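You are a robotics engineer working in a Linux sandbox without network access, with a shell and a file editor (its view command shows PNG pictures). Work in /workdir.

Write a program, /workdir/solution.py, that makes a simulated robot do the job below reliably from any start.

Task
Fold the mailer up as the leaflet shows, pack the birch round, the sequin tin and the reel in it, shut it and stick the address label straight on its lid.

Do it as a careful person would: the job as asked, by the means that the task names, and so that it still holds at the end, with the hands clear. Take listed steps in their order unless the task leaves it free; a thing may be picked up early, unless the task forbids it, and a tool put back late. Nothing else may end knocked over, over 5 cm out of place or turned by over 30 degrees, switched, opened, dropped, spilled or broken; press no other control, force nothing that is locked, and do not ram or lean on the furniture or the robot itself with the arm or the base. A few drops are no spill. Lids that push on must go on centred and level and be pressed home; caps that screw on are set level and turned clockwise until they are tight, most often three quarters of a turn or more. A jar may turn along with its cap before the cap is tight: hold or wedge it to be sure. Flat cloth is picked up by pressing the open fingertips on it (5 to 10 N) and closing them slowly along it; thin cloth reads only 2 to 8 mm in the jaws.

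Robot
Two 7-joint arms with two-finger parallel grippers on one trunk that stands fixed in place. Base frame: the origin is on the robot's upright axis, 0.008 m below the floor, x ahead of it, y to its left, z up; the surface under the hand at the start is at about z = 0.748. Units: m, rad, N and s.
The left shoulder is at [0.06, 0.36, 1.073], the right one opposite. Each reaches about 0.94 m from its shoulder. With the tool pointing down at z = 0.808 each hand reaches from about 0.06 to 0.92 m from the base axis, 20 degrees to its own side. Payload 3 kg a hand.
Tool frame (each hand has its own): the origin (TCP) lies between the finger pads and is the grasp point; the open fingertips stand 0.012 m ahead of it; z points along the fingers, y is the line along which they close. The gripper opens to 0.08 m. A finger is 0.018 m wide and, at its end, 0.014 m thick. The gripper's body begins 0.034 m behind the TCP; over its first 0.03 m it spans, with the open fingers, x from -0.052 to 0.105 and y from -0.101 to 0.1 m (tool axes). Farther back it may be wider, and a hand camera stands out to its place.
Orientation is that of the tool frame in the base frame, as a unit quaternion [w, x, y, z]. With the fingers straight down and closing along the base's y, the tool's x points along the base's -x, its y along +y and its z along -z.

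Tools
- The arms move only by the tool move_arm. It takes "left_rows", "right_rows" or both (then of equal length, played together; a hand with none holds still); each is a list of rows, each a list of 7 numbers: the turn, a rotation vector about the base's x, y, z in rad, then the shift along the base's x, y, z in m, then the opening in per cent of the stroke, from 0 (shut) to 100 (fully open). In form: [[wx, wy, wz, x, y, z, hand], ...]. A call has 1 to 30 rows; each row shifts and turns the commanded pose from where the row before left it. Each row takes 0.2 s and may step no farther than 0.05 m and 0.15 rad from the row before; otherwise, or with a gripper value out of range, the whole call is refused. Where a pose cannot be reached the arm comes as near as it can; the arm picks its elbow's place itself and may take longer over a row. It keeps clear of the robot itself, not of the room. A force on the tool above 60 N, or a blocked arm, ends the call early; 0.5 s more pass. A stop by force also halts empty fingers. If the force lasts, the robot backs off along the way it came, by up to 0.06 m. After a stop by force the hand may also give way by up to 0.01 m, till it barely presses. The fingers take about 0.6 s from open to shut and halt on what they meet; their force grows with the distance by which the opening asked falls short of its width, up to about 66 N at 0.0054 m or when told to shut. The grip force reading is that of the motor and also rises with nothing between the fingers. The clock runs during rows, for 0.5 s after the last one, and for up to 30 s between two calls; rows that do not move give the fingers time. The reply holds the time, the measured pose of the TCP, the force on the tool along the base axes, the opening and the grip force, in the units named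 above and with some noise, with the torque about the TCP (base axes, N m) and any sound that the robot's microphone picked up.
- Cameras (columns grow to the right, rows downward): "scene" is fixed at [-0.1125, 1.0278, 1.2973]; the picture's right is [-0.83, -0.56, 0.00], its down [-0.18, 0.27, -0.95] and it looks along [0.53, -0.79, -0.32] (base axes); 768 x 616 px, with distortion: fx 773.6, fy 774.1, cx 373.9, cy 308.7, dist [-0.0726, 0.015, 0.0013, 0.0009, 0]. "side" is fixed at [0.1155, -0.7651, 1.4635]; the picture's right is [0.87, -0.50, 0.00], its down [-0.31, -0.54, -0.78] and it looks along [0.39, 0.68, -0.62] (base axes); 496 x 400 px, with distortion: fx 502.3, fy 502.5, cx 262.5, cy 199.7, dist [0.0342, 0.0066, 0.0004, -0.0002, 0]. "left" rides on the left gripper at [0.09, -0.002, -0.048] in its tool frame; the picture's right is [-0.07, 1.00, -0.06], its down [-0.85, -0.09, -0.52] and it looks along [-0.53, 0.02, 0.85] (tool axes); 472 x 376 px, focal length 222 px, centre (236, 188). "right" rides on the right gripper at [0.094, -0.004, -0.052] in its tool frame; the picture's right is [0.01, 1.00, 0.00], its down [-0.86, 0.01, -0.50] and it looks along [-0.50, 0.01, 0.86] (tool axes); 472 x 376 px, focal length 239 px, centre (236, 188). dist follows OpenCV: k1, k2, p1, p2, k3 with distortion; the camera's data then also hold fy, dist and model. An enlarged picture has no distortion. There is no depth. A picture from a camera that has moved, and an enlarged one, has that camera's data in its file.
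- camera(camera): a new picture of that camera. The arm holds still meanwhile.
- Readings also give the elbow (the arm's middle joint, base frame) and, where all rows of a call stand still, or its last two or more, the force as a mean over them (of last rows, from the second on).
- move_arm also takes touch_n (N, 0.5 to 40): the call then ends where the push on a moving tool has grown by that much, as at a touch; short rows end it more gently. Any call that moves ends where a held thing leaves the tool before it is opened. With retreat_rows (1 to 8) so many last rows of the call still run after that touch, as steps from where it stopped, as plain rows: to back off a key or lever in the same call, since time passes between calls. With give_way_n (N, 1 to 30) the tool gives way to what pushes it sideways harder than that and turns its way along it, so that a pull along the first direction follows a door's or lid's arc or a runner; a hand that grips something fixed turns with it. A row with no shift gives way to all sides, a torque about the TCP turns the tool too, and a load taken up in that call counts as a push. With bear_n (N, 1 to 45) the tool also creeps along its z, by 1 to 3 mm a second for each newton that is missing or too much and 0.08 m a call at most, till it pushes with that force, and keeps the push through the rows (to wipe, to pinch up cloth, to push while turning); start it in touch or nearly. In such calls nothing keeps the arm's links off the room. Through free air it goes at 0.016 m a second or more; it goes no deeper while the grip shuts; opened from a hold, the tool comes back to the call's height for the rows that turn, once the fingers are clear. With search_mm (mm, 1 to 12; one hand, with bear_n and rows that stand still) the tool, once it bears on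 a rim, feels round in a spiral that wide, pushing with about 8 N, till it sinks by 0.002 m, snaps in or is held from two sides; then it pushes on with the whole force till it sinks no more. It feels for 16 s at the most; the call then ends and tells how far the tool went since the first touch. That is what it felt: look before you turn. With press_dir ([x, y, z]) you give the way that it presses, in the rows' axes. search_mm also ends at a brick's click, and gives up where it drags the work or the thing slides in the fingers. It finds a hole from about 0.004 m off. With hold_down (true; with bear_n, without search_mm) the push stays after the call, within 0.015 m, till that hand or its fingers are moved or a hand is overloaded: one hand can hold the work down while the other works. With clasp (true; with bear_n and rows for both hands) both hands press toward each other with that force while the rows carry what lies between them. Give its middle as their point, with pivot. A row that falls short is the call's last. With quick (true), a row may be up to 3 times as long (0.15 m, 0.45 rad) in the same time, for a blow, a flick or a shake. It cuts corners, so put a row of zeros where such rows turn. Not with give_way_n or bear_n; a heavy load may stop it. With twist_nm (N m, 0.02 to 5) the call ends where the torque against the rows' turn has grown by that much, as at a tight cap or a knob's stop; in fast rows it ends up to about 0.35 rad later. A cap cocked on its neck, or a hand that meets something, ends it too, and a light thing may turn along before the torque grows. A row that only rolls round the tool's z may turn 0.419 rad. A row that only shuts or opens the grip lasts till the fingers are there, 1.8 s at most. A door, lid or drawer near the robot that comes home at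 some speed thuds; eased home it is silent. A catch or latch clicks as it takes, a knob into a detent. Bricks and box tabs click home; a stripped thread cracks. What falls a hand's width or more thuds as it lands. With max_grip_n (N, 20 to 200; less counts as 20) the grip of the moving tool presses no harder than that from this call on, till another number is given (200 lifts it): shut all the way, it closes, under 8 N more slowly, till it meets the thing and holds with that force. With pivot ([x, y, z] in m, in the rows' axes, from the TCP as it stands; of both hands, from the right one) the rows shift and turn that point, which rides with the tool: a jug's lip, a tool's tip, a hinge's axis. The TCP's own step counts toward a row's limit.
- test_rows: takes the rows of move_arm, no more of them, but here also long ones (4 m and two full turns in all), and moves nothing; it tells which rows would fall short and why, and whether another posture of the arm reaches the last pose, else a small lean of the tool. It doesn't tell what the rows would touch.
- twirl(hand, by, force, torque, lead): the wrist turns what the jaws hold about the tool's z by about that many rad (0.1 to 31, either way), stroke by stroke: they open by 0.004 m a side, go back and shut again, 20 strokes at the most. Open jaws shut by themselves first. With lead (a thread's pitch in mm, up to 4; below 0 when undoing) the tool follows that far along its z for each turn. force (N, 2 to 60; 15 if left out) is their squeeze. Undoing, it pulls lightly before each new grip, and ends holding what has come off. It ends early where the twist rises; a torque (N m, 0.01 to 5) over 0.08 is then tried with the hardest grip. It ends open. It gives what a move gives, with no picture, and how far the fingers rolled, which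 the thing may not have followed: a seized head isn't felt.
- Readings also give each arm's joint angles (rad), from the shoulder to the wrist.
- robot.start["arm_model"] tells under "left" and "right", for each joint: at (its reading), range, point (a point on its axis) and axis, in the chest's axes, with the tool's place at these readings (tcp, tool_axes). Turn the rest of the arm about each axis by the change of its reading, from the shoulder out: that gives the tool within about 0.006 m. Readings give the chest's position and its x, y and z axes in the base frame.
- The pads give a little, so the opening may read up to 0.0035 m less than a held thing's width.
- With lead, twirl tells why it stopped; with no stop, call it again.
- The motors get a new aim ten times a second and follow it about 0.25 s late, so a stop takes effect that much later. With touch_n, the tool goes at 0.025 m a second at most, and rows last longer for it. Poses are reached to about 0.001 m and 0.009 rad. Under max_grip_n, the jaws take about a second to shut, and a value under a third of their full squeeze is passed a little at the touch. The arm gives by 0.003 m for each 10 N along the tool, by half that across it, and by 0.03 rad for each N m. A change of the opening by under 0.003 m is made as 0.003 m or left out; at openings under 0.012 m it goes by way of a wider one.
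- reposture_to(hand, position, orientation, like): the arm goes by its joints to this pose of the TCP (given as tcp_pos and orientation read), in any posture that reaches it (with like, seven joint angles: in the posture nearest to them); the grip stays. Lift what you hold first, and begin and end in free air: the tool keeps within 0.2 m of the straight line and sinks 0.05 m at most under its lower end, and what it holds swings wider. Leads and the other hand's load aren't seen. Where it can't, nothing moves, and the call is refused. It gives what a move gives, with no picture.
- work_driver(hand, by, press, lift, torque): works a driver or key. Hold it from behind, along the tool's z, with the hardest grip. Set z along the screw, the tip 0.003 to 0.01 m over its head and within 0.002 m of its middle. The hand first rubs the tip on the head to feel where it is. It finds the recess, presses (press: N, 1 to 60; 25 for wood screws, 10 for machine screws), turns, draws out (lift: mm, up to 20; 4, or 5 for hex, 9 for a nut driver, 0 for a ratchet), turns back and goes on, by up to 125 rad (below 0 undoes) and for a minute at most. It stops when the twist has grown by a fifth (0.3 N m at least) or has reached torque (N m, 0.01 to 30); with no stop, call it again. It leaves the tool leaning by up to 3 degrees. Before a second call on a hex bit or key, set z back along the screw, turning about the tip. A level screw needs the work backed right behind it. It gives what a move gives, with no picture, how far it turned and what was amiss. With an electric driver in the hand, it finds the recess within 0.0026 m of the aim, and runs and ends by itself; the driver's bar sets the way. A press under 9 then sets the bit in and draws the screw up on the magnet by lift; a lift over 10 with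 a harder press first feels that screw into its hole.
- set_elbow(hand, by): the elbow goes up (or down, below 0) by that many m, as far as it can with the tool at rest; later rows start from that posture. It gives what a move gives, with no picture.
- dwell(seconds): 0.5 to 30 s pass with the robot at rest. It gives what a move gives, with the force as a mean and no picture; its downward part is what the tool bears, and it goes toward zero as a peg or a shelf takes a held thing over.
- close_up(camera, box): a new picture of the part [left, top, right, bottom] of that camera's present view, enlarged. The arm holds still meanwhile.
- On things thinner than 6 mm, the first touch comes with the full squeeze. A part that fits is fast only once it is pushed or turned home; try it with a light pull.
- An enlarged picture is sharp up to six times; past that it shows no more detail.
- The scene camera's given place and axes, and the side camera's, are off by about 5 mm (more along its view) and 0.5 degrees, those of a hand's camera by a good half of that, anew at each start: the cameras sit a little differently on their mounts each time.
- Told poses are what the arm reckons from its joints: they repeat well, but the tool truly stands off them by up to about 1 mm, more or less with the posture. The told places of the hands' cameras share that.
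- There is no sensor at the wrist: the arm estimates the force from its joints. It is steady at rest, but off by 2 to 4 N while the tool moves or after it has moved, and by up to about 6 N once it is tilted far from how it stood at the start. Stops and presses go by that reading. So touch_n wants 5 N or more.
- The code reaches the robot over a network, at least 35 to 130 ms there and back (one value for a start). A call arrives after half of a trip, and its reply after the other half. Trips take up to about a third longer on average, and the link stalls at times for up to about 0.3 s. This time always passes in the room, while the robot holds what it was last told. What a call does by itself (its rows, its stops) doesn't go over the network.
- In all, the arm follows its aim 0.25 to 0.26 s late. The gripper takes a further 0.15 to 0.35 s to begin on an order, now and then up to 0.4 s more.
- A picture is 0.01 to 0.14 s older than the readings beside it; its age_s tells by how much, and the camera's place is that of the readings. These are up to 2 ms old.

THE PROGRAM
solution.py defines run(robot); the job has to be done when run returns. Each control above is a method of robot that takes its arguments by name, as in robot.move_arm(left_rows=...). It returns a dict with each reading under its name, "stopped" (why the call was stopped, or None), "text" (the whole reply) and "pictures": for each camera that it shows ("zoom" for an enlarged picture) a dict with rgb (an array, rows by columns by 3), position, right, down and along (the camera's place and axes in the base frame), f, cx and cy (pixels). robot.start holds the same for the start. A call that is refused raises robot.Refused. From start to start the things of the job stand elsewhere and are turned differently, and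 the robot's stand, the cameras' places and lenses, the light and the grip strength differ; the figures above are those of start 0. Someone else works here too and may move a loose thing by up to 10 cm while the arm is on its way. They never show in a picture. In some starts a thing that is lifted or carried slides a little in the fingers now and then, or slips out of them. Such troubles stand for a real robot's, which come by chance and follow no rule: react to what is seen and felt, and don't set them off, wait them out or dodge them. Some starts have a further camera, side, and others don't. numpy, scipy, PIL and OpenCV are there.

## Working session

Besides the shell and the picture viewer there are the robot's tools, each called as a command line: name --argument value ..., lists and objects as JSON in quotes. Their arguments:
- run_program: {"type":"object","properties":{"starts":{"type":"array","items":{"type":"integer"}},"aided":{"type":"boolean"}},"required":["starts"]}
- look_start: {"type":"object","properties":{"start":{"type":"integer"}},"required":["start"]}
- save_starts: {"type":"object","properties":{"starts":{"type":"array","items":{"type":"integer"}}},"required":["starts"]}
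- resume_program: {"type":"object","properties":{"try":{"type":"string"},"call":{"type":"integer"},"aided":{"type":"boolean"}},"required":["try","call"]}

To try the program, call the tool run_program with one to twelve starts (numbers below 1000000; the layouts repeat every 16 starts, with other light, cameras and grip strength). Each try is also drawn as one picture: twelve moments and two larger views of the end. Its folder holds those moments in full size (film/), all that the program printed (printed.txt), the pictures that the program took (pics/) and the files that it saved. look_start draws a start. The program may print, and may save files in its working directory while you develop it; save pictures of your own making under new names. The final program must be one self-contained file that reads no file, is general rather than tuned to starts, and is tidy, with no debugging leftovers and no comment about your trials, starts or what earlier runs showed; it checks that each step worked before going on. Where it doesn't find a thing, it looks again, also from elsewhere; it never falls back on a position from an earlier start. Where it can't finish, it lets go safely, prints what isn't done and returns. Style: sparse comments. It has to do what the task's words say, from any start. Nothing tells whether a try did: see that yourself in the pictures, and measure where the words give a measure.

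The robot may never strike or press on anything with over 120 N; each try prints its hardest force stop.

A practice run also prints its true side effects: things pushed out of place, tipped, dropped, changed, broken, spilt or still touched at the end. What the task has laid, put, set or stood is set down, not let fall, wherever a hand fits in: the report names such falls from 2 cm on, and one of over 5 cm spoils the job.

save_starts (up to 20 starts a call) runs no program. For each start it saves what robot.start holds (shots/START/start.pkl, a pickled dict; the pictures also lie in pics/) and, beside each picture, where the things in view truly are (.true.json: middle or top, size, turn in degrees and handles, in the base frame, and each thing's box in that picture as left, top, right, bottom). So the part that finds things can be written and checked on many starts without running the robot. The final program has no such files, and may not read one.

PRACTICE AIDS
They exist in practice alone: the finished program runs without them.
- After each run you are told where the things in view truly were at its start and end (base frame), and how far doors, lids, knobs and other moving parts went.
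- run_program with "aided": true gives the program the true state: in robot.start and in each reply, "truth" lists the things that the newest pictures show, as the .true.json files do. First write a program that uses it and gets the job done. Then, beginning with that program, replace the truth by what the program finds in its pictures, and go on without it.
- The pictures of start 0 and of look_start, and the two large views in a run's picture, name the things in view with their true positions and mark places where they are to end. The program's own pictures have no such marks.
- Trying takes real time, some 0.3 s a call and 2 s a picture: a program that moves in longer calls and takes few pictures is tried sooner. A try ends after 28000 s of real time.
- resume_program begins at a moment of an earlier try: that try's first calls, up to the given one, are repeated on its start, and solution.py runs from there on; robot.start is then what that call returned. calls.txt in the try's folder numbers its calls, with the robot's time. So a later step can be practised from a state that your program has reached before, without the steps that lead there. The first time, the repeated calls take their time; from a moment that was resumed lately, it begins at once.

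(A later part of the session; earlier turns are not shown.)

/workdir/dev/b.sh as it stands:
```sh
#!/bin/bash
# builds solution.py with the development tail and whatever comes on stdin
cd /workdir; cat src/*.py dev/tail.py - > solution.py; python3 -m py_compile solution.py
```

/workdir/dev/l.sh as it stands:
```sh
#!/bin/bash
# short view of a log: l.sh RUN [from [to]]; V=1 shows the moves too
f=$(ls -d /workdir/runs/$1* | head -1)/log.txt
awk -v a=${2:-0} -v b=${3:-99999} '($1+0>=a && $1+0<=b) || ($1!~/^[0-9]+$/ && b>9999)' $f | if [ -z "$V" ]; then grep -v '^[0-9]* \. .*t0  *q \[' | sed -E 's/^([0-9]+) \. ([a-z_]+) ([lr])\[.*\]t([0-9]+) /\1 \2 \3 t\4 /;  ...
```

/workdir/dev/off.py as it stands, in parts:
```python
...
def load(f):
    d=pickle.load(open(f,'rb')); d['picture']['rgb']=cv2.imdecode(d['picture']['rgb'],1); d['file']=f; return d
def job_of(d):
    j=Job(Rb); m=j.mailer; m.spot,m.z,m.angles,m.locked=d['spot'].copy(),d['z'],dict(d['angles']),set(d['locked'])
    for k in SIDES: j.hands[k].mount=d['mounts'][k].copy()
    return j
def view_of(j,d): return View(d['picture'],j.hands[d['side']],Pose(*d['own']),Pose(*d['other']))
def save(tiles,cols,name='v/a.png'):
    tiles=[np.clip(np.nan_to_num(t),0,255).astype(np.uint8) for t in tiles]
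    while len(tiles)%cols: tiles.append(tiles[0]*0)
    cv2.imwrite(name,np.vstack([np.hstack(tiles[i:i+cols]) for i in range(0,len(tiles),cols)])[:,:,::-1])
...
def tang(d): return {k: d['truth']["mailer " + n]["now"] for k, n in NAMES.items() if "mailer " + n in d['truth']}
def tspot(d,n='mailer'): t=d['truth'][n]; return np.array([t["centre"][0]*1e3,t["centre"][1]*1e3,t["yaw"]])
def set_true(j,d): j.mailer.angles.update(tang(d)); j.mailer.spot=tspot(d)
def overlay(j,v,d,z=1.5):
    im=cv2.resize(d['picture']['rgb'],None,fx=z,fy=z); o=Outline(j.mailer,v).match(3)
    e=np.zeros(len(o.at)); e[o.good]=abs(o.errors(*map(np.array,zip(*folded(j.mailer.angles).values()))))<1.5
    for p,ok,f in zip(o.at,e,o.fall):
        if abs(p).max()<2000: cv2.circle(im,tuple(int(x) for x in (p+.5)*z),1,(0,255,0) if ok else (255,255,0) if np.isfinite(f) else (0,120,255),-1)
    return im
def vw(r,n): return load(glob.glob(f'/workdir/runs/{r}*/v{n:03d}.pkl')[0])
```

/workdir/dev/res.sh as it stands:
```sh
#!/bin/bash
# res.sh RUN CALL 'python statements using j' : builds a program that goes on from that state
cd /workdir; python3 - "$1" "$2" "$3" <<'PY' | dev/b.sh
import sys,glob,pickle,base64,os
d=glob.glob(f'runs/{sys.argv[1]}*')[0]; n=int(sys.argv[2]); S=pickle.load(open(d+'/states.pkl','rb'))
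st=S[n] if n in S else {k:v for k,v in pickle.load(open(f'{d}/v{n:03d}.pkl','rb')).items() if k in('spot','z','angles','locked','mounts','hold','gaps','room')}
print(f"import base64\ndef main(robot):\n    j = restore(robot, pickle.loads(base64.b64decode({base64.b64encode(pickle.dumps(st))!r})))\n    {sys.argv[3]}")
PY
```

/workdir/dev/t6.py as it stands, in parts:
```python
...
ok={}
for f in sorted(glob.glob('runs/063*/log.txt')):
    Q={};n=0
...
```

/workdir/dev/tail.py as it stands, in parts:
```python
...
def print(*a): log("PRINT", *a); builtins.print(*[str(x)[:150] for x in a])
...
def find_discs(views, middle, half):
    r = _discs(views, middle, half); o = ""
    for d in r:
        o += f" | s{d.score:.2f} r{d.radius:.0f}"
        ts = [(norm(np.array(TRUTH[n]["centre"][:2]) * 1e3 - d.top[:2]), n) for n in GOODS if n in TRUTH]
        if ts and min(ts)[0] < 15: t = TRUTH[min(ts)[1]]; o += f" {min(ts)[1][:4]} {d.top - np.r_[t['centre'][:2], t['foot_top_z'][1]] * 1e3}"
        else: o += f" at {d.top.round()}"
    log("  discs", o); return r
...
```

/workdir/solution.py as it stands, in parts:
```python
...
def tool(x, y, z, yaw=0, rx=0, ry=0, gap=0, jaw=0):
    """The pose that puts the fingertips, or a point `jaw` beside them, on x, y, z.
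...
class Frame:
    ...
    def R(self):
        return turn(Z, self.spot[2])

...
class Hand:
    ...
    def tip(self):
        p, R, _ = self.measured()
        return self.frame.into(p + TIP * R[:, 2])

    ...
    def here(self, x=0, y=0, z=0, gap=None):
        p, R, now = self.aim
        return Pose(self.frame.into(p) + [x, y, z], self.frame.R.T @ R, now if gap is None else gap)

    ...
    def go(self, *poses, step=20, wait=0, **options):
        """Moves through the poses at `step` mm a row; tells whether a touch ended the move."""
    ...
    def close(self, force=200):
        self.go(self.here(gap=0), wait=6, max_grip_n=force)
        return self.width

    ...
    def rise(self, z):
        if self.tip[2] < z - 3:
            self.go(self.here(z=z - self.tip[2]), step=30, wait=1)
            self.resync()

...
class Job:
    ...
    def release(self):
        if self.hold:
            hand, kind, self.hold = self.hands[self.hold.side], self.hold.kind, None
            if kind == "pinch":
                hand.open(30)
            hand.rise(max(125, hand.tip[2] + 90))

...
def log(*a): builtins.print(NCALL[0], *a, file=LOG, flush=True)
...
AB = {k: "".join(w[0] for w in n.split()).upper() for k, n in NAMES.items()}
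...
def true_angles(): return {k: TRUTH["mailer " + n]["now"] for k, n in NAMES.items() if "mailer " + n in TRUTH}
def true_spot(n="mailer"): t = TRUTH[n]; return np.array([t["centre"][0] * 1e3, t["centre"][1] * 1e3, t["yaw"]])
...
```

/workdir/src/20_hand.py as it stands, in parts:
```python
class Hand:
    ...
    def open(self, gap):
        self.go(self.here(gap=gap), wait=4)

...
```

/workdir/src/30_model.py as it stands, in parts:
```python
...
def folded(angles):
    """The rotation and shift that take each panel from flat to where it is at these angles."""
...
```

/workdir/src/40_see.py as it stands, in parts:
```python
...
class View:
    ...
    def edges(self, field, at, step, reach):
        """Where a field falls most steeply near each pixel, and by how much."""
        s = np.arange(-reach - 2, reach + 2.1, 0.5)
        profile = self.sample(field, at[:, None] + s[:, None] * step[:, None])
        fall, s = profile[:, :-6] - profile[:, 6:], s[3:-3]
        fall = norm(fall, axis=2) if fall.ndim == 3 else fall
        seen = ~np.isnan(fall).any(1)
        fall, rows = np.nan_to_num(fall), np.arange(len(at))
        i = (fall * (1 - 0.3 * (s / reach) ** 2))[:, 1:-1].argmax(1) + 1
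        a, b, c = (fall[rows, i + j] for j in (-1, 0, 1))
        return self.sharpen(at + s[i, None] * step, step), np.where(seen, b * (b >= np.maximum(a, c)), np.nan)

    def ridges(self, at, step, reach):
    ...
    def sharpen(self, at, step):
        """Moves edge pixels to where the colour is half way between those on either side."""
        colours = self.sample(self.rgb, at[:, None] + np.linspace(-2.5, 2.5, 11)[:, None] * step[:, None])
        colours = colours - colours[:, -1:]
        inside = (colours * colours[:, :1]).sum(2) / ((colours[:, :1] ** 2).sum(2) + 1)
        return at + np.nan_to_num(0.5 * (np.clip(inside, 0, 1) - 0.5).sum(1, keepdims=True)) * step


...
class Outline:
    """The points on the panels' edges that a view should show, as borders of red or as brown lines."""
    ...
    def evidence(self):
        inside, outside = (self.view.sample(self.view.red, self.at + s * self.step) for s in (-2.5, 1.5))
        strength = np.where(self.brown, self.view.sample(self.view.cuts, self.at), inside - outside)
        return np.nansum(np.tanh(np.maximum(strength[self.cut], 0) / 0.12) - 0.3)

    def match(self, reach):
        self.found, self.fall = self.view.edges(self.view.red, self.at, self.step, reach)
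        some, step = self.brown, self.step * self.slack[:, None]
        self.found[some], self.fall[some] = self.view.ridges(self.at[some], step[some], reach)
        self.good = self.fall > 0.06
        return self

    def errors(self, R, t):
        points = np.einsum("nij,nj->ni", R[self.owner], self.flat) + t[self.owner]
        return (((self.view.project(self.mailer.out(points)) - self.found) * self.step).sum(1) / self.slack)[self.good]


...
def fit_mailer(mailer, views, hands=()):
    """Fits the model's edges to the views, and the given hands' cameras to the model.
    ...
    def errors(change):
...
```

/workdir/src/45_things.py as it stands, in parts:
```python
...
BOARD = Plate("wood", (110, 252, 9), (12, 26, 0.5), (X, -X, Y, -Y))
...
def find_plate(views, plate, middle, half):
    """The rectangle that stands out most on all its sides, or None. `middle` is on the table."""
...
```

```bash
cd /workdir; V=1 dev/l.sh 067 | grep -E "EXP|heard|Trace|Error" | cut -c1-200
```

```text
3 EXP held [('L', 91.4), ('TF', 88.2), ('FW', 89.4), ('BW', 90.8), ('ROW', 89.6)] [486. 13. -91.]
7 EXP 0 s [('L', 80.5), ('TF', 97.7), ('FW', 89.4), ('BW', 90.8), ('ROW', 89.6)] [486. 13. -91.]
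13 EXP held [('L', 90.3), ('TF', 89.3), ('FW', 89.6), ('BW', 90.7), ('ROW', 89.6)] [500. 11. -95.]
17 EXP (8, -45, 1) [('L', 90.3), ('TF', 89.4), ('FW', 89.6), ('BW', 90.7), ('ROW', 89.6)] [500. 11. -95.]
23 EXP held [('L', 90.4), ('TF', 89.3), ('FW', 89.8), ('BW', 90.6), ('ROW', 89.6)] [500. 10. -95.]
27 EXP (8, -45, 30) [('L', 90.3), ('TF', 89.3), ('FW', 89.8), ('BW', 90.6), ('ROW', 89.6)] [500. 10. -95.]
34 EXP held [('L', 90.5), ('TF', 89.1), ('FW', 89.9), ('BW', 90.5), ('ROW', 89.6)] [501. 10. -95.]
38 EXP (8, -45, 60) [('L', 90.3), ('TF', 89.4), ('FW', 89.8), ('BW', 90.5), ('ROW', 89.6)] [501. 10. -95.]
47 EXP held [('L', 90.5), ('TF', 89.2), ('FW', 89.9), ('BW', 90.5), ('ROW', 89.6)] [501. 10. -95.]
51 EXP (8, -45, 120) [('L', 90.2), ('TF', 89.4), ('FW', 89.8), ('BW', 90.5), ('ROW', 89.6)] [501. 10. -95.]
54 EXP later [('L', 90.2), ('TF', 89.4), ('FW', 89.8), ('BW', 90.5), ('ROW', 89.6)] [501. 10. -95.]
```

```bash
cd /workdir; cat > /tmp/exp.py <<'E'

def exp(j):
    h = j.hands[-1]; R = h.robot
    def show(t):
        R.camera(camera="right"); A = true_angles(); j.mailer.spot = true_spot(); log("EXP", t, [(AB[k], A.get(k)) for k in (("lid", 0), ("flap", 0), ("front", 0), ("back", 0))], true_spot(), h.tip)
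    def up(): h.go(h.here(z=12), step=1.5); h.rise(105)
    j.release(); show("held"); up(); h.close(); show("0 s")
    for y, z, t in ((-40, 71.5, 1), (-40, 68.5, 1), (-40, 71.5, 1), (-55, 70, 1), (-40, 68.5, 1), (-55, 70, 1), (-40, 68.5, 20), (-10, 68, 1)):
        h.go(tool(-20, y, 105, -90), tool(-20, y, z + 5, -90), step=6); h.go(tool(-20, y, z, -90), step=1.5)
        R.dwell(seconds=t)
        show("held"); up(); show((y, z, t))
E
dev/res.sh 063_start97 366 'exp(j)' && cat /tmp/exp.py >> solution.py; grep -c "def main" solution.py
```

```text
1
```

resume_program --try "063_start97" --call 364 --aided true

```text
start 97: the program ran to its end; ended at 994 s after 62 calls; force stops 0; side effects: none; picture: runs/068_start97/film.png
truly, at the start (base frame, m): mailer middle [0.507, -0.033, 0.748], turned -124.0 degrees; birch round middle [0.665, 0.251, 0.763], turned 33.0 degrees; mailer inside top [0.51, -0.035, 0.749], turned -124.0 degrees; sequin tin middle [0.591, 0.293, 0.763], turned -99.0 degrees; reel middle [0.491, 0.292, 0.763], turned -59.0 degrees; address label middle [0.444, -0.402, 0.821], turned -96.0 degrees; mailer right back ear middle [0.517, -0.187, 0.748], turned to 0.0 degrees (shut 90.0, open 0.0); mailer right lid wing middle [0.602, -0.233, 0.748], turned to 0.0 degrees (shut 90.0, open 0.0); mailer right outer wall middle [0.433, -0.143, 0.748], turned to 0.0 degrees (shut 90.0, open 0.0); mailer right wall top middle [0.411, -0.174, 0.748], turned to 0.0 degrees (shut 90.0, open 0.0); mailer back wall middle [0.587, -0.087, 0.748], turned to -0.0 degrees (shut 90.0, open 0.0); mailer right inner wall middle [0.39, -0.205, 0.748], turned to 0.0 degrees (shut 90.0, open 0.0); goods board middle [0.589, 0.283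, 0.75], turned 80.0 degrees; mailer lid middle [0.665, -0.139, 0.748], turned to 0.0 degrees (shut 90.0, open 0.0); label feeder middle [0.47, -0.405, 0.784], turned -96.0 degrees; mailer tuck flap middle [0.74, -0.19, 0.748], turned to -0.0 degrees (shut 90.0, open 0.0)
truly, at the end (base frame, m): mailer middle [0.487, 0.013, 0.748], turned -91.0 degrees; address label middle [0.444, -0.402, 0.821], turned -96.0 degrees; mailer lid middle [0.487, 0.013, 0.814], turned to 91.2 degrees (shut 90.0, open 0.0); mailer left wall top middle [0.489, 0.108, 0.817], turned to 88.3 degrees (shut 90.0, open 0.0); mailer right wall top middle [0.485, -0.083, 0.817], turned to 87.7 degrees (shut 90.0, open 0.0); mailer tuck flap middle [0.428, 0.014, 0.781], turned to 88.4 degrees (shut 90.0, open 0.0); mailer front wall middle [0.425, 0.014, 0.782], turned to 89.4 degrees (shut 90.0, open 0.0); mailer left lid wing middle [0.49, 0.099, 0.789], turned to 91.6 degrees (shut 90.0, open 0.0); mailer left inner wall middle [0.489, 0.104, 0.783], turned to 91.1 degrees (shut 90.0, open 0.0); mailer back wall middle [0.548, 0.011, 0.782], turned to 91.0 degrees (shut 90.0, open 0.0); mailer left outer wall middle [0.489, 0.111, 0.782], turned to 89.6 degrees (shut 90.0, open 0.0); mailer left front ear middle [0.455, 0.108, 0.781], turned to 89.5 degrees (shut 90.0, open 0.0); mailer right outer wall middle [0.485, -0.086, 0.782], turned to 89.6 degrees (shut 90.0, open 0.0); goods board middle [0.588, 0.283, 0.75], turned 80.0 degrees; label feeder middle [0.47, -0.405, 0.784], turned -96.0 degrees
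truly, parts that move: mailer right back ear turns from 90 (shut) to 0 (open) degrees: 0 at the start, 0 to 0 on the way, 0 at the end; mailer right lid wing turns from 90 (shut) to 0 (open) degrees: 0 at the start, 0 to 89.2 on the way, 89.2 at the end; mailer right outer wall turns from 90 (shut) to 0 (open) degrees: 0 at the start, 0 to 89.6 on the way, 89.6 at the end; mailer right wall top turns from 90 (shut) to 0 (open) degrees: 0 at the start, 0 to 87.7 on the way, 87.7 at the end; mailer back wall turns from 90 (shut) to 0 (open) degrees: -0 at the start, -0 to 91 on the way, 91 at the end; mailer right inner wall turns from 90 (shut) to 0 (open) degrees: 0 at the start, 0 to 0 on the way, 0 at the end; mailer lid turns from 90 (shut) to 0 (open) degrees: 0 at the start, 0 to 91.5 on the way, 91.2 at the end; mailer tuck flap turns from 90 (shut) to 0 (open) degrees: -0 at the start, -0 to 99 on the way, 88.4 at the end
```

```bash
cd /workdir; V=1 dev/l.sh 068 | grep -E "EXP|heard|Trace|Error" | tr -d "(',)" | cut -c1-200
```

```text
2 EXP held [L 91.4 TF 88.2 FW 89.4 BW 90.8] [486. 13. -91.] [-13. -52. 69.]
6 EXP 0 s [L 78.5 TF 99.0 FW 89.4 BW 90.8] [486. 13. -91.] [-13.2 -52.2 104.5]
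10 EXP held [L 89.1 TF 90.6 FW 89.4 BW 90.9] [486. 13. -91.] [-19. -39.8 72.4]
13 EXP -40 71.5 1 [L 79.5 TF 98.4 FW 89.4 BW 90.9] [486. 13. -91.] [-19.4 -40. 105. ]
17 EXP held [L 90.5 TF 89.1 FW 89.4 BW 91.0] [487. 13. -91.] [-20. -41.1 70. ]
20 EXP -40 68.5 1 [L 90.5 TF 89.1 FW 89.4 BW 91.0] [487. 13. -91.] [-20.4 -40.5 105.1]
24 EXP held [L 90.5 TF 89.1 FW 89.4 BW 91.0] [487. 13. -91.] [-19.7 -39.8 71.9]
27 EXP -40 71.5 1 [L 90.5 TF 89.1 FW 89.4 BW 91.0] [487. 13. -91.] [-19.9 -39.8 105. ]
31 EXP held [L 90.0 TF 89.7 FW 89.4 BW 91.0] [487. 13. -91.] [-19.2 -55.5 70.2]
34 EXP -55 70 1 [L 90.0 TF 89.7 FW 89.4 BW 91.0] [487. 13. -91.] [-19.8 -56.2 105.3]
38 EXP held [L 90.8 TF 88.8 FW 89.4 BW 91.0] [487. 13. -91.] [-19.7 -39.1 69.4]
41 EXP -40 68.5 1 [L 90.8 TF 88.8 FW 89.4 BW 91.0] [487. 13. -91.] [-20.2 -39.6 105.8]
45 EXP held [L 90.7 TF 88.9 FW 89.4 BW 91.0] [487. 13. -91.] [-19.8 -55. 70.5]
48 EXP -55 70 1 [L 90.6 TF 89.0 FW 89.4 BW 91.0] [487. 13. -91.] [-19.7 -54.8 105.6]
52 EXP held [L 90.8 TF 88.9 FW 89.4 BW 91.0] [487. 13. -91.] [-20. -39.6 69.4]
55 EXP -40 68.5 20 [L 90.8 TF 88.9 FW 89.4 BW 91.0] [487. 13. -91.] [-20.7 -40.1 104.7]
59 EXP held [L 91.2 TF 88.4 FW 89.4 BW 91.0] [487. 13. -91.] [-19.5 -9.9 69.7]
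62 EXP -10 68 1 [L 91.2 TF 88.4 FW 89.4 BW 91.0] [487. 13. -91.] [-19.4 -10.2 104.6]
```

```bash
cd /workdir; cat > /tmp/exp.py <<'E'

def exp(j):
    h = j.hands[-1]; R = h.robot
    def show(t):
        R.camera(camera="right"); A = true_angles(); j.mailer.spot = true_spot(); log("EXP", t, A["lid", 0], h.tip[2].round(1))
    def ease():
        for _ in range(4): h.go(h.here(z=0.8), step=0.4, wait=4); show("  ease")
    j.release(); show("held"); ease(); h.rise(105); h.close(); show("0 s")
    for y, slow, t in ((-30, 0, 1), (-30, 1, 1), (-30, 0, 1), (-30, 0, 30), (-30, 1, 1)):
        h.go(tool(-20, y, 105, -90), tool(-20, y, 78, -90), step=6); h.go(tool(-20, y, 62, -90), step=1.5, touch_n=8)
        R.dwell(seconds=t)
        show("held"); slow and ease(); h.rise(105); show((y, slow, t))
E
dev/res.sh 063_start97 366 'exp(j)' && cat /tmp/exp.py >> solution.py; grep -c "def main" solution.py
```

```text
1
```

resume_program --try "063_start97" --call 364 --aided true

```text
start 97: the program ran to its end; ended at 992 s after 59 calls; force stops 0; side effects: none; picture: runs/069_start97/film.png
truly, at the start (base frame, m): mailer middle [0.507, -0.033, 0.748], turned -124.0 degrees; birch round middle [0.665, 0.251, 0.763], turned 33.0 degrees; mailer inside top [0.51, -0.035, 0.749], turned -124.0 degrees; sequin tin middle [0.591, 0.293, 0.763], turned -99.0 degrees; reel middle [0.491, 0.292, 0.763], turned -59.0 degrees; address label middle [0.444, -0.402, 0.821], turned -96.0 degrees; mailer right back ear middle [0.517, -0.187, 0.748], turned to 0.0 degrees (shut 90.0, open 0.0); mailer right lid wing middle [0.602, -0.233, 0.748], turned to 0.0 degrees (shut 90.0, open 0.0); mailer right outer wall middle [0.433, -0.143, 0.748], turned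 to 0.0 degrees (shut 90.0, open 0.0); mailer right wall top middle [0.411, -0.174, 0.748], turned to 0.0 degrees (shut 90.0, open 0.0); mailer back wall middle [0.587, -0.087, 0.748], turned to -0.0 degrees (shut 90.0, open 0.0); mailer right inner wall middle [0.39, -0.205, 0.748], turned to 0.0 degrees (shut 90.0, open 0.0); goods board middle [0.589, 0.283, 0.75], turned 80.0 degrees; mailer lid middle [0.665, -0.139, 0.748], turned to 0.0 degrees (shut 90.0, open 0.0); label feeder middle [0.47, -0.405, 0.784], turned -96.0 degrees; mailer tuck flap middle [0.74, -0.19, 0.748], turned to -0.0 degrees (shut 90.0, open 0.0)
truly, at the end (base frame, m): mailer middle [0.488, 0.014, 0.748], turned -92.0 degrees; address label middle [0.444, -0.402, 0.821], turned -96.0 degrees; mailer lid middle [0.489, 0.014, 0.826], turned to 79.7 degrees (shut 90.0, open 0.0); mailer tuck flap middle [0.43, 0.015, 0.805], turned to 98.3 degrees (shut 90.0, open 0.0); mailer front wall middle [0.426, 0.015, 0.782], turned to 89.4 degrees (shut 90.0, open 0.0); mailer right wall top middle [0.485, -0.082, 0.817], turned to 87.7 degrees (shut 90.0, open 0.0); mailer left wall top middle [0.491, 0.109, 0.817], turned to 88.3 degrees (shut 90.0, open 0.0); mailer left lid wing middle [0.487, 0.1, 0.801], turned to 91.6 degrees (shut 90.0, open 0.0); mailer right lid wing middle [0.482, -0.074, 0.801], turned to 89.2 degrees (shut 90.0, open 0.0); mailer left front ear middle [0.457, 0.11, 0.781], turned to 89.5 degrees (shut 90.0, open 0.0); mailer left inner wall middle [0.491, 0.105, 0.783], turned to 91.1 degrees (shut 90.0, open 0.0); mailer left outer wall middle [0.491, 0.112, 0.782], turned to 89.6 degrees (shut 90.0, open 0.0); mailer right outer wall middle [0.485, -0.085,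 0.782], turned to 89.6 degrees (shut 90.0, open 0.0); mailer back wall middle [0.549, 0.012, 0.782], turned to 90.9 degrees (shut 90.0, open 0.0); goods board middle [0.588, 0.283, 0.75], turned 80.0 degrees; label feeder middle [0.47, -0.405, 0.784], turned -96.0 degrees
truly, parts that move: mailer right back ear turns from 90 (shut) to 0 (open) degrees: 0 at the start, 0 to 0 on the way, 0 at the end; mailer right lid wing turns from 90 (shut) to 0 (open) degrees: 0 at the start, 0 to 89.2 on the way, 89.2 at the end; mailer right outer wall turns from 90 (shut) to 0 (open) degrees: 0 at the start, 0 to 89.6 on the way, 89.6 at the end; mailer right wall top turns from 90 (shut) to 0 (open) degrees: 0 at the start, 0 to 87.7 on the way, 87.7 at the end; mailer back wall turns from 90 (shut) to 0 (open) degrees: -0 at the start, -0 to 91 on the way, 90.9 at the end; mailer right inner wall turns from 90 (shut) to 0 (open) degrees: 0 at the start, 0 to 0 on the way, 0 at the end; mailer lid turns from 90 (shut) to 0 (open) degrees: 0 at the start, 0 to 91.5 on the way, 79.7 at the end; mailer tuck flap turns from 90 (shut) to 0 (open) degrees: -0 at the start, -0 to 98.4 on the way, 98.3 at the end
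```

```bash
cd /workdir; V=1 dev/l.sh 069 | grep -E "EXP|heard|Trace|Error" | cut -d' ' -f3- | tr '\n' '|'
```

```text
held 91.4 69.0|ease 91.4 69.4|ease 91.0 69.7|ease 89.8 71.1|ease 89.7 71.2|0 s 79.5 105.1|held 91.3 69.1|(-30, 0, 1) 79.7 104.5|held 91.4 69.1|ease 91.4 69.3|ease 90.4 70.7|ease 90.4 70.8|ease 89.4 72.0|(-30, 1, 1) 80.0 104.9|held 91.5 69.1|(-30, 0, 1) 80.0 104.8|held 91.4 69.1|(-30, 0, 30) 79.7 104.6|held 91.3 69.0|ease 91.3 69.2|ease 90.3 70.6|ease 90.2 70.7|ease 89.2 72.2|(-30, 1, 1) 79.7 105.0|
```

```bash
cd /workdir; cat > /tmp/exp.py <<'E'

def exp(j):
    h = j.hands[-1]; R = h.robot
    def show(t):
        R.camera(camera="right"); A = true_angles(); j.mailer.spot = true_spot(); log("EXP", t, A["lid", 0], A["front", 0], A["back", 0], h.tip[2].round(1), "\n" * 0)
    j.release(); h.rise(105); h.close(); show("0 s")
    for y, z, dy in ((-20, 62, -3), (-20, 62, 3), (-20, 69.5, 0), (-20, 62, 0), (-20, 62, 3), (-54, 62, 0), (-20, 62, 0), (-20, 62, 3), (-20, 62, -3), (-54, 62, 0)):
        h.go(tool(-20, y, 100, -90), tool(-20, y, 75, -90), step=6); h.go(tool(-20, y, z, -90), step=1.5, touch_n=8)
        if dy: h.go(h.here(y=dy, z=-2), step=1, wait=2)
        show("held"); h.rise(100); show((y, z, dy))
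E
dev/res.sh 063_start97 366 'exp(j)' && cat /tmp/exp.py >> solution.py; grep -c "def main" solution.py
```

```text
1
```

resume_program --try "063_start97" --call 364 --aided true

```text
start 97: the program ran to its end; ended at 968 s after 59 calls; force stops 0; side effects: none; picture: runs/070_start97/film.png
truly, at the start (base frame, m): mailer middle [0.507, -0.033, 0.748], turned -124.0 degrees; birch round middle [0.665, 0.251, 0.763], turned 33.0 degrees; mailer inside top [0.51, -0.035, 0.749], turned -124.0 degrees; sequin tin middle [0.591, 0.293, 0.763], turned -99.0 degrees; reel middle [0.491, 0.292, 0.763], turned -59.0 degrees; address label middle [0.444, -0.402, 0.821], turned -96.0 degrees; mailer right back ear middle [0.517, -0.187, 0.748], turned to 0.0 degrees (shut 90.0, open 0.0); mailer right lid wing middle [0.602, -0.233, 0.748], turned to 0.0 degrees (shut 90.0, open 0.0); mailer right outer wall middle [0.433, -0.143, 0.748], turned to 0.0 degrees (shut 90.0, open 0.0); mailer right wall top middle [0.411, -0.174, 0.748], turned to 0.0 degrees (shut 90.0, open 0.0); mailer back wall middle [0.587, -0.087, 0.748], turned to -0.0 degrees (shut 90.0, open 0.0); mailer right inner wall middle [0.39, -0.205, 0.748], turned to 0.0 degrees (shut 90.0, open 0.0); goods board middle [0.589, 0.283, 0.75], turned 80.0 degrees; mailer lid middle [0.665, -0.139, 0.748], turned to 0.0 degrees (shut 90.0, open 0.0); label feeder middle [0.47, -0.405, 0.784], turned -96.0 degrees; mailer tuck flap middle [0.74, -0.19, 0.748], turned to -0.0 degrees (shut 90.0, open 0.0)
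truly, at the end (base frame, m): mailer middle [0.498, 0.012, 0.748], turned -92.0 degrees; address label middle [0.444, -0.402, 0.821], turned -96.0 degrees; mailer lid middle [0.498, 0.012, 0.815], turned to 91.1 degrees (shut 90.0, open 0.0); mailer front wall middle [0.436, 0.015, 0.782], turned to 89.5 degrees (shut 90.0, open 0.0); mailer tuck flap middle [0.439, 0.015, 0.781], turned to 88.5 degrees (shut 90.0, open 0.0); mailer right wall top middle [0.493, -0.083, 0.817], turned to 87.7 degrees (shut 90.0, open 0.0); mailer left wall top middle [0.502, 0.107, 0.817], turned to 88.3 degrees (shut 90.0, open 0.0); mailer left front ear middle [0.467, 0.109, 0.781], turned to 89.5 degrees (shut 90.0, open 0.0); mailer left lid wing middle [0.502, 0.099, 0.789], turned to 91.6 degrees (shut 90.0, open 0.0); mailer left inner wall middle [0.501, 0.104, 0.783], turned to 91.1 degrees (shut 90.0, open 0.0); mailer right lid wing middle [0.495, -0.075, 0.789], turned to 89.2 degrees (shut 90.0, open 0.0); mailer left outer wall middle [0.502, 0.111, 0.782], turned to 89.6 degrees (shut 90.0, open 0.0); mailer right outer wall middle [0.493, -0.086, 0.782], turned to 89.6 degrees (shut 90.0, open 0.0); mailer back wall middle [0.558, 0.01, 0.782], turned to 90.9 degrees (shut 90.0, open 0.0); goods board middle [0.588, 0.283, 0.75], turned 80.0 degrees; label feeder middle [0.47, -0.405, 0.784], turned -96.0 degrees
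truly, parts that move: mailer right back ear turns from 90 (shut) to 0 (open) degrees: 0 at the start, 0 to 0 on the way, 0 at the end; mailer right lid wing turns from 90 (shut) to 0 (open) degrees: 0 at the start, 0 to 89.2 on the way, 89.2 at the end; mailer right outer wall turns from 90 (shut) to 0 (open) degrees: 0 at the start, 0 to 89.6 on the way, 89.6 at the end; mailer right wall top turns from 90 (shut) to 0 (open) degrees: 0 at the start, 0 to 87.7 on the way, 87.7 at the end; mailer back wall turns from 90 (shut) to 0 (open) degrees: -0 at the start, -0 to 91 on the way, 90.9 at the end; mailer right inner wall turns from 90 (shut) to 0 (open) degrees: 0 at the start, 0 to 0 on the way, 0 at the end; mailer lid turns from 90 (shut) to 0 (open) degrees: 0 at the start, 0 to 91.5 on the way, 91.1 at the end; mailer tuck flap turns from 90 (shut) to 0 (open) degrees: -0 at the start, -0 to 99 on the way, 88.5 at the end
```

```bash
cd /workdir; V=1 dev/l.sh 070 | grep -E "EXP|heard|Trace|Error" | cut -d' ' -f3- | tail -n +2 | paste - -
```

```text
held 91.2 89.4 91.0 69.3 	(-20, 62, -3) 91.2 89.4 91.0 97.8 
held 91.5 89.4 90.7 69.1 	(-20, 62, 3) 80.0 89.4 90.7 98.0 
held 91.1 89.4 90.9 69.8 	(-20, 69.5, 0) 79.7 89.4 90.9 99.9 
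held 91.3 89.4 90.8 69.7 	(-20, 62, 0) 79.8 89.4 90.8 99.3 
held 91.5 89.4 90.7 69.2 	(-20, 62, 3) 80.1 89.4 90.7 98.1 
held 90.0 89.5 90.8 70.4 	(-54, 62, 0) 79.7 89.5 90.8 99.9 
held 91.4 89.5 90.8 69.5 	(-20, 62, 0) 79.6 89.5 90.8 99.5 
held 91.5 89.5 90.7 69.3 	(-20, 62, 3) 80.1 89.5 90.7 97.9 
held 91.3 89.4 90.9 69.2 	(-20, 62, -3) 91.3 89.4 90.9 98.0 
held 91.1 89.5 90.9 70.5 	(-54, 62, 0) 91.1 89.5 90.9 99.7 
```

```bash
cd /workdir; cat > dev/t7.py <<'E'
exec(open('dev/off.py').read())
tiles=[]
for r in ('063_start96','063_start97','063_start98','063_start100','062'):
    D=[d for d in map(load,sorted(glob.glob(f'runs/{r}*/v*.pkl'))[-16:]) if tang(d).get(('lid',0),0)>70 and ('lay_label' in d['who'] or 'sight' in d['who'])]
    o=r
    for d in D[:5]:
        j=job_of(d); m=j.mailer; v=view_of(j,d); m.spot=tspot(d); res=[]
        for L in (72,78,84,91):
            m.spot=tspot(d)+[1,-1,0]; m.angles['lid',0]=L; m.angles['flap',0]=179-L; q=fit_mailer(m,[v]); res.append((Outline(m,v).evidence(),q,m.angles['lid',0]))
        o+=f" | {d['who'][-1][:3]} {tang(d)['lid',0]:.0f}: ev {max(res)[2]:.0f} q {max(res,key=lambda a:a[1])[2]:.0f}"
        if r.endswith('97') or r.endswith('98'):
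            set_true(j,d); tiles.append(overlay(j,v,d,1))
    print(o)
save([tiles[i] for i in (0,1,2,5,6,7)],3)
for r in sorted(glob.glob('runs/063*')):
    D=[load(f) for f in sorted(glob.glob(r+'/v*.pkl'))[:12]]; j=job_of(D[-1]); V=[view_of(j,d) for d in D]; m=j.mailer
    b=find_plate(V,BOARD,np.array([600,300,m.z]),400); t=[d['truth'].get('goods board') for d in D][-1]
    print(r[-8:],b and (b.spot[:2]-np.array(t['centre'][:2])*1e3,b.size[:2]-np.array(t['size'][:2])*1e3))
E
python3 dev/t7.py
```

```text
063_start96 | sig 80: ev 81 q 81 | lay 80: ev 80 q 81 | lay 80: ev 81 q 91 | sig 82: ev 82 q 82 | sig 82: ev 82 q 91
063_start97 | sig 77: ev 78 q 78 | lay 77: ev 78 q 78 | lay 77: ev 78 q 91 | sig 80: ev 80 q 91 | sig 80: ev 79 q 91
063_start98 | sig 91: ev 83 q 91 | lay 91: ev 91 q 90 | lay 91: ev 84 q 91 | sig 91: ev 82 q 91 | sig 91: ev 78 q 91
063_start100 | lay 80: ev 81 q 80 | lay 80: ev 81 q 91 | sig 82: ev 91 q 91 | sig 82: ev 91 q 91 | sig 82: ev 83 q 91
062 | sig 92: ev 91 q 91 | lay 92: ev 91 q 91 | lay 92: ev 91 q 91 | sig 91: ev 82 q 82 | sig 91: ev 91 q 91
start100 (array([-0.8,  0.5]), array([-0.7, -1. ]))
start101 (array([-0.4, -0.1]), array([-0.1, -1.1]))
start102 (array([ 0.5, -1.6]), array([0.1, 0.1]))
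start103 (array([18.9,  2.9]), array([ -0.6, -37.3]))
_start96 (array([ 0.2, -0.2]), array([-0.1,  0.2]))
_start97 (array([-0.4, -0.6]), array([-0.5, -0.5]))
_start98 (array([ 4.6, -1.6]), array([-0. , -9.1]))
_start99 (array([0.3, 0.2]), array([ 0.2, -0.9]))
```

View /workdir/v/a.png

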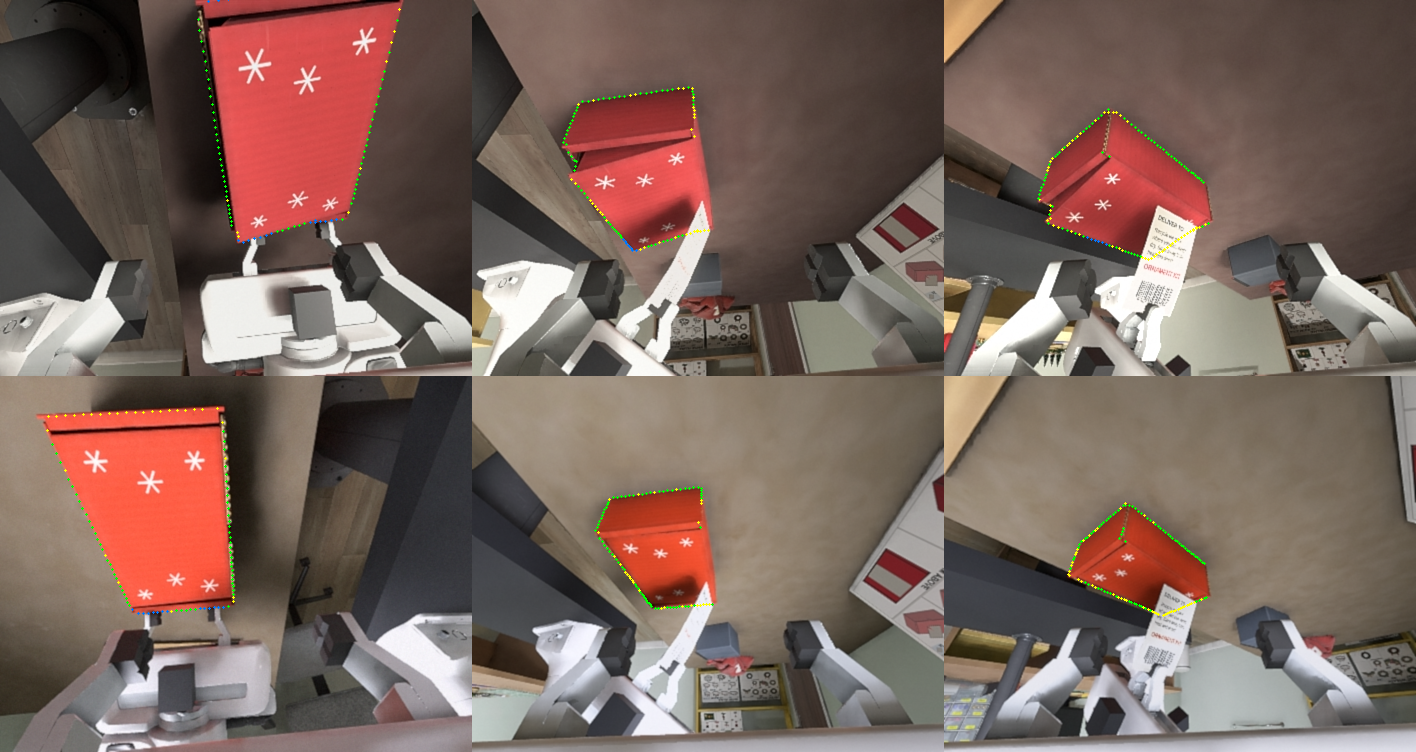

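```bash
cd /workdir; cat > /tmp/t.py <<'E'
exec(open('dev/off.py').read())
for r in sorted(glob.glob('runs/063*')):
    S=pickle.load(open(r+'/states.pkl','rb')); ks=sorted(S); d=load(sorted(glob.glob(r+'/v*.pkl'))[-1])
    q=[float(l.split()[2]) for l in open(r+'/log.txt') if ' fit ' in l]
    print(r[-8:],round(S[ks[1]]['z'],1),round(d['z'],1),d['truth']['mailer']['foot_top_z'][0],d['mounts'][-1],d['mounts'][1],np.round(np.percentile(q,[10,50])*100))
d=vw('063_start100',35); j=job_of(d); v=view_of(j,d); print(fit_mailer(j.mailer,[v]))
o=Outline(j.mailer,v).match(3); print(np.round(o.fall[np.isfinite(o.fall)]*100).astype(int)); print(o.errors(*map(np.array,zip(*folded(j.mailer.angles).values()))))
save([overlay(j,v,d,2)[:600,100:600],cv2.resize(np.repeat(np.nan_to_num(v.red)[...,None],3,2)*450+30,None,fx=2,fy=2)[:600,100:600]],2)
E
python3 /tmp/t.py
```

```text
start100 740.0 733.2 0.733 [-1.5  2.   7.2 -0.1  0.  -0.4] [-2.7 -1.3  6.5 -0.2  0.1  0.2] [55. 76.]
start101 748.9 749.1 0.749 [ 2.4  1.5 -3.8 -0.1  0.2  0.3] [ 0.  -0.   4.  -0.1  0.  -0.2] [78. 82.]
start102 746.3 746.3 0.746 [-1.1  0.2  0.9  0.2  0.   0.1] [ 5.5 -2.5 -0.8 -0.  -0.1 -0.4] [40. 80.]
start103 734.0 734.7 0.734 [ 0.1  2.2  1.   0.1 -0.5 -0.1] [ 0.9 -0.8 -3.1  0.2  0.1 -0.1] [60. 84.]
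_start96 750.6 748.3 0.748 [ 0.6  1.1  2.8  0.2 -0.2  0.2] [ 0.8  0.7  2.7 -0.2  0.4  0.2] [69. 77.]
_start97 748.0 746.3 0.746 [-0.7  1.5  0.9  0.2  0.   0.5] [ 0.4 -0.1  2.8 -0.   0.3 -0.2] [67. 76.]
_start98 748.0 748.2 0.748 [ 1.1  3.1 -0.   0.3  0.1 -0.1] [-0.  -1.2 -0.  -0.3 -0.   0.3] [69. 79.]
_start99 744.2 742.3 0.742 [-1.7 -1.4 -0.4  0.3  0.1 -0.2] [-5.9 -0.4  4.5 -0.1  0.1 -0.1] [37. 74.]
0.40816326530612246
[17 19 19 17 15  0  0  2  4 15 16 14  0 15 14 14  0  0 10  0  0 17  0 18 18 18 17 17 20  0  0  0 19  0 18 18 18  0 16  0  0 16  0  0  0  0  0  0  0]
[ 0.2  0.2  0.3  0.2  0.1  0.  -0.   0.1 -0.1 -0.4 -0.4 -0.4 -0.2  0.4 -0.8 -0.8 -1.3 -0.5 -0.3  0.1  0.4  0.3  0.2 -0.  -0.3]
```

View /workdir/v/a.png

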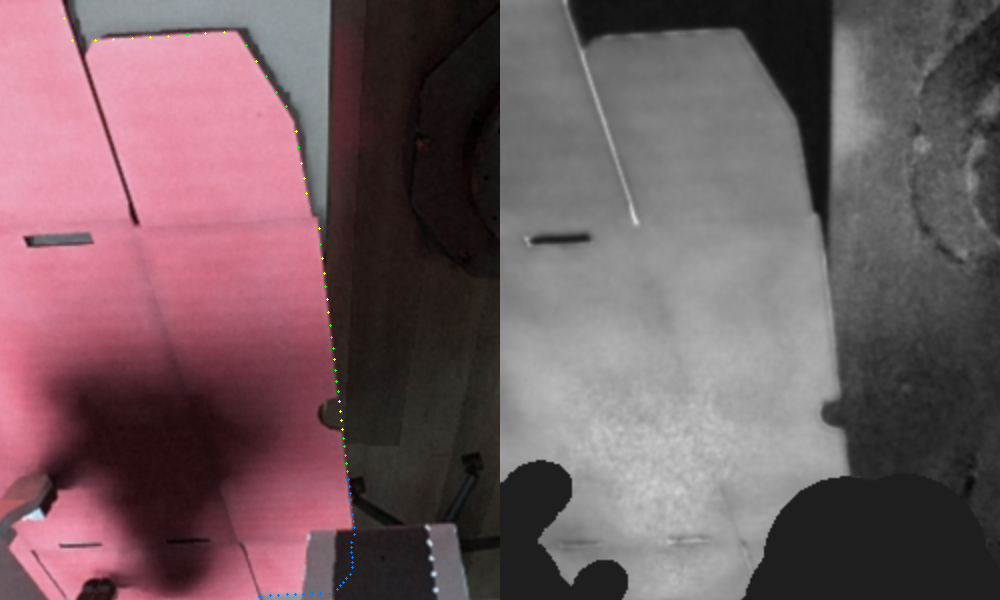

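```bash
cd /workdir; cp -r src /tmp/src_063; cat dev/t5.py; python3 dev/t5.py 'runs/063_start10[0]' | tail -3 | cut -c1-600; python3 dev/t5.py 'runs/063_start9[67]' | tail -3| cut -c1-600
python3 - <<'E'
p='src/40_see.py'; s=open(p).read()
s=s.replace("self.view.edges(self.view.red, self.at, self.step, reach)","self.view.edges(self.view.red, self.at, self.step, max(reach, 5))")
s=s.replace("""        return self.sharpen(at + s[i, None] * step, step), np.where(seen, b * (b >= np.maximum(a, c)), np.nan)
""","""        found = self.sharpen(self.sharpen(at + s[i, None] * step, step), step)
        return found, np.where(seen, b * (b >= np.maximum(a, c)), np.nan)
""")
open(p,'w').write(s)
E
echo NEW; python3 dev/t5.py 'runs/063_start10[0]' | tail -3| cut -c1-600; python3 dev/t5.py 'runs/063_start9[67]' | tail -3| cut -c1-600
```

```text
# refit of all sightings from the saved prior; prints the doubtful ones
exec(open('dev/off.py').read())
E=[]
for f in sorted(glob.glob(sys.argv[1]+'/v*.pkl')):
    d=load(f)
    if d['who'][-1]!='sight' or 'mailer' not in d['truth']: continue
    j=job_of(d); v=view_of(j,d); m=j.mailer; q=fit_mailer(m,[v]); e=m.spot-tspot(d); e[2]=wrap(e[2]); E.append([q,*abs(e)])
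    if q<.58 or abs(e).max()>2: print(f[5:],round(q,2),e,d['who'][-3:-1])
print(len(E),np.percentile(E,[0,50,95],axis=0).round(2).tolist())
063_start100/v095.pkl 0.71 [-1.4  3.2  0.2] ['first_crease', 'crease']
063_start100/v525.pkl 0.85 [-2.4  0.1 -0. ] ['press_label', 'approach']
57 [[0.4, 0.02, 0.01, 0.0], [0.76, 0.93, 0.59, 0.14], [0.91, 1.92, 2.08, 0.46]]
063_start97/v241.pkl 0.61 [ 0.  -2.1 -0.1] ['lock', 'approach']
063_start97/v366.pkl 0.84 [-0.8 -2.3 -0.5] ['attempt', 'shut_lid']
96 [[0.49, 0.01, 0.01, 0.0], [0.76, 0.41, 0.43, 0.18], [0.92, 1.22, 1.75, 0.63]]
NEW
063_start100/v525.pkl 0.89 [-2.8  0.1 -0.1] ['press_label', 'approach']
063_start100/v539.pkl 0.94 [-2.2  0.  -0.1] ['press_label', 'approach']
57 [[0.43, 0.02, 0.0, 0.0], [0.86, 0.8, 0.6, 0.14], [0.94, 2.2, 2.45, 0.44]]
063_start97/v241.pkl 0.76 [ 0.  -2.1 -0.1] ['lock', 'approach']
063_start97/v366.pkl 0.86 [-0.9 -2.4 -0.6] ['attempt', 'shut_lid']
96 [[0.67, 0.0, 0.01, 0.01], [0.85, 0.39, 0.46, 0.2], [0.94, 1.19, 1.62, 0.62]]
```

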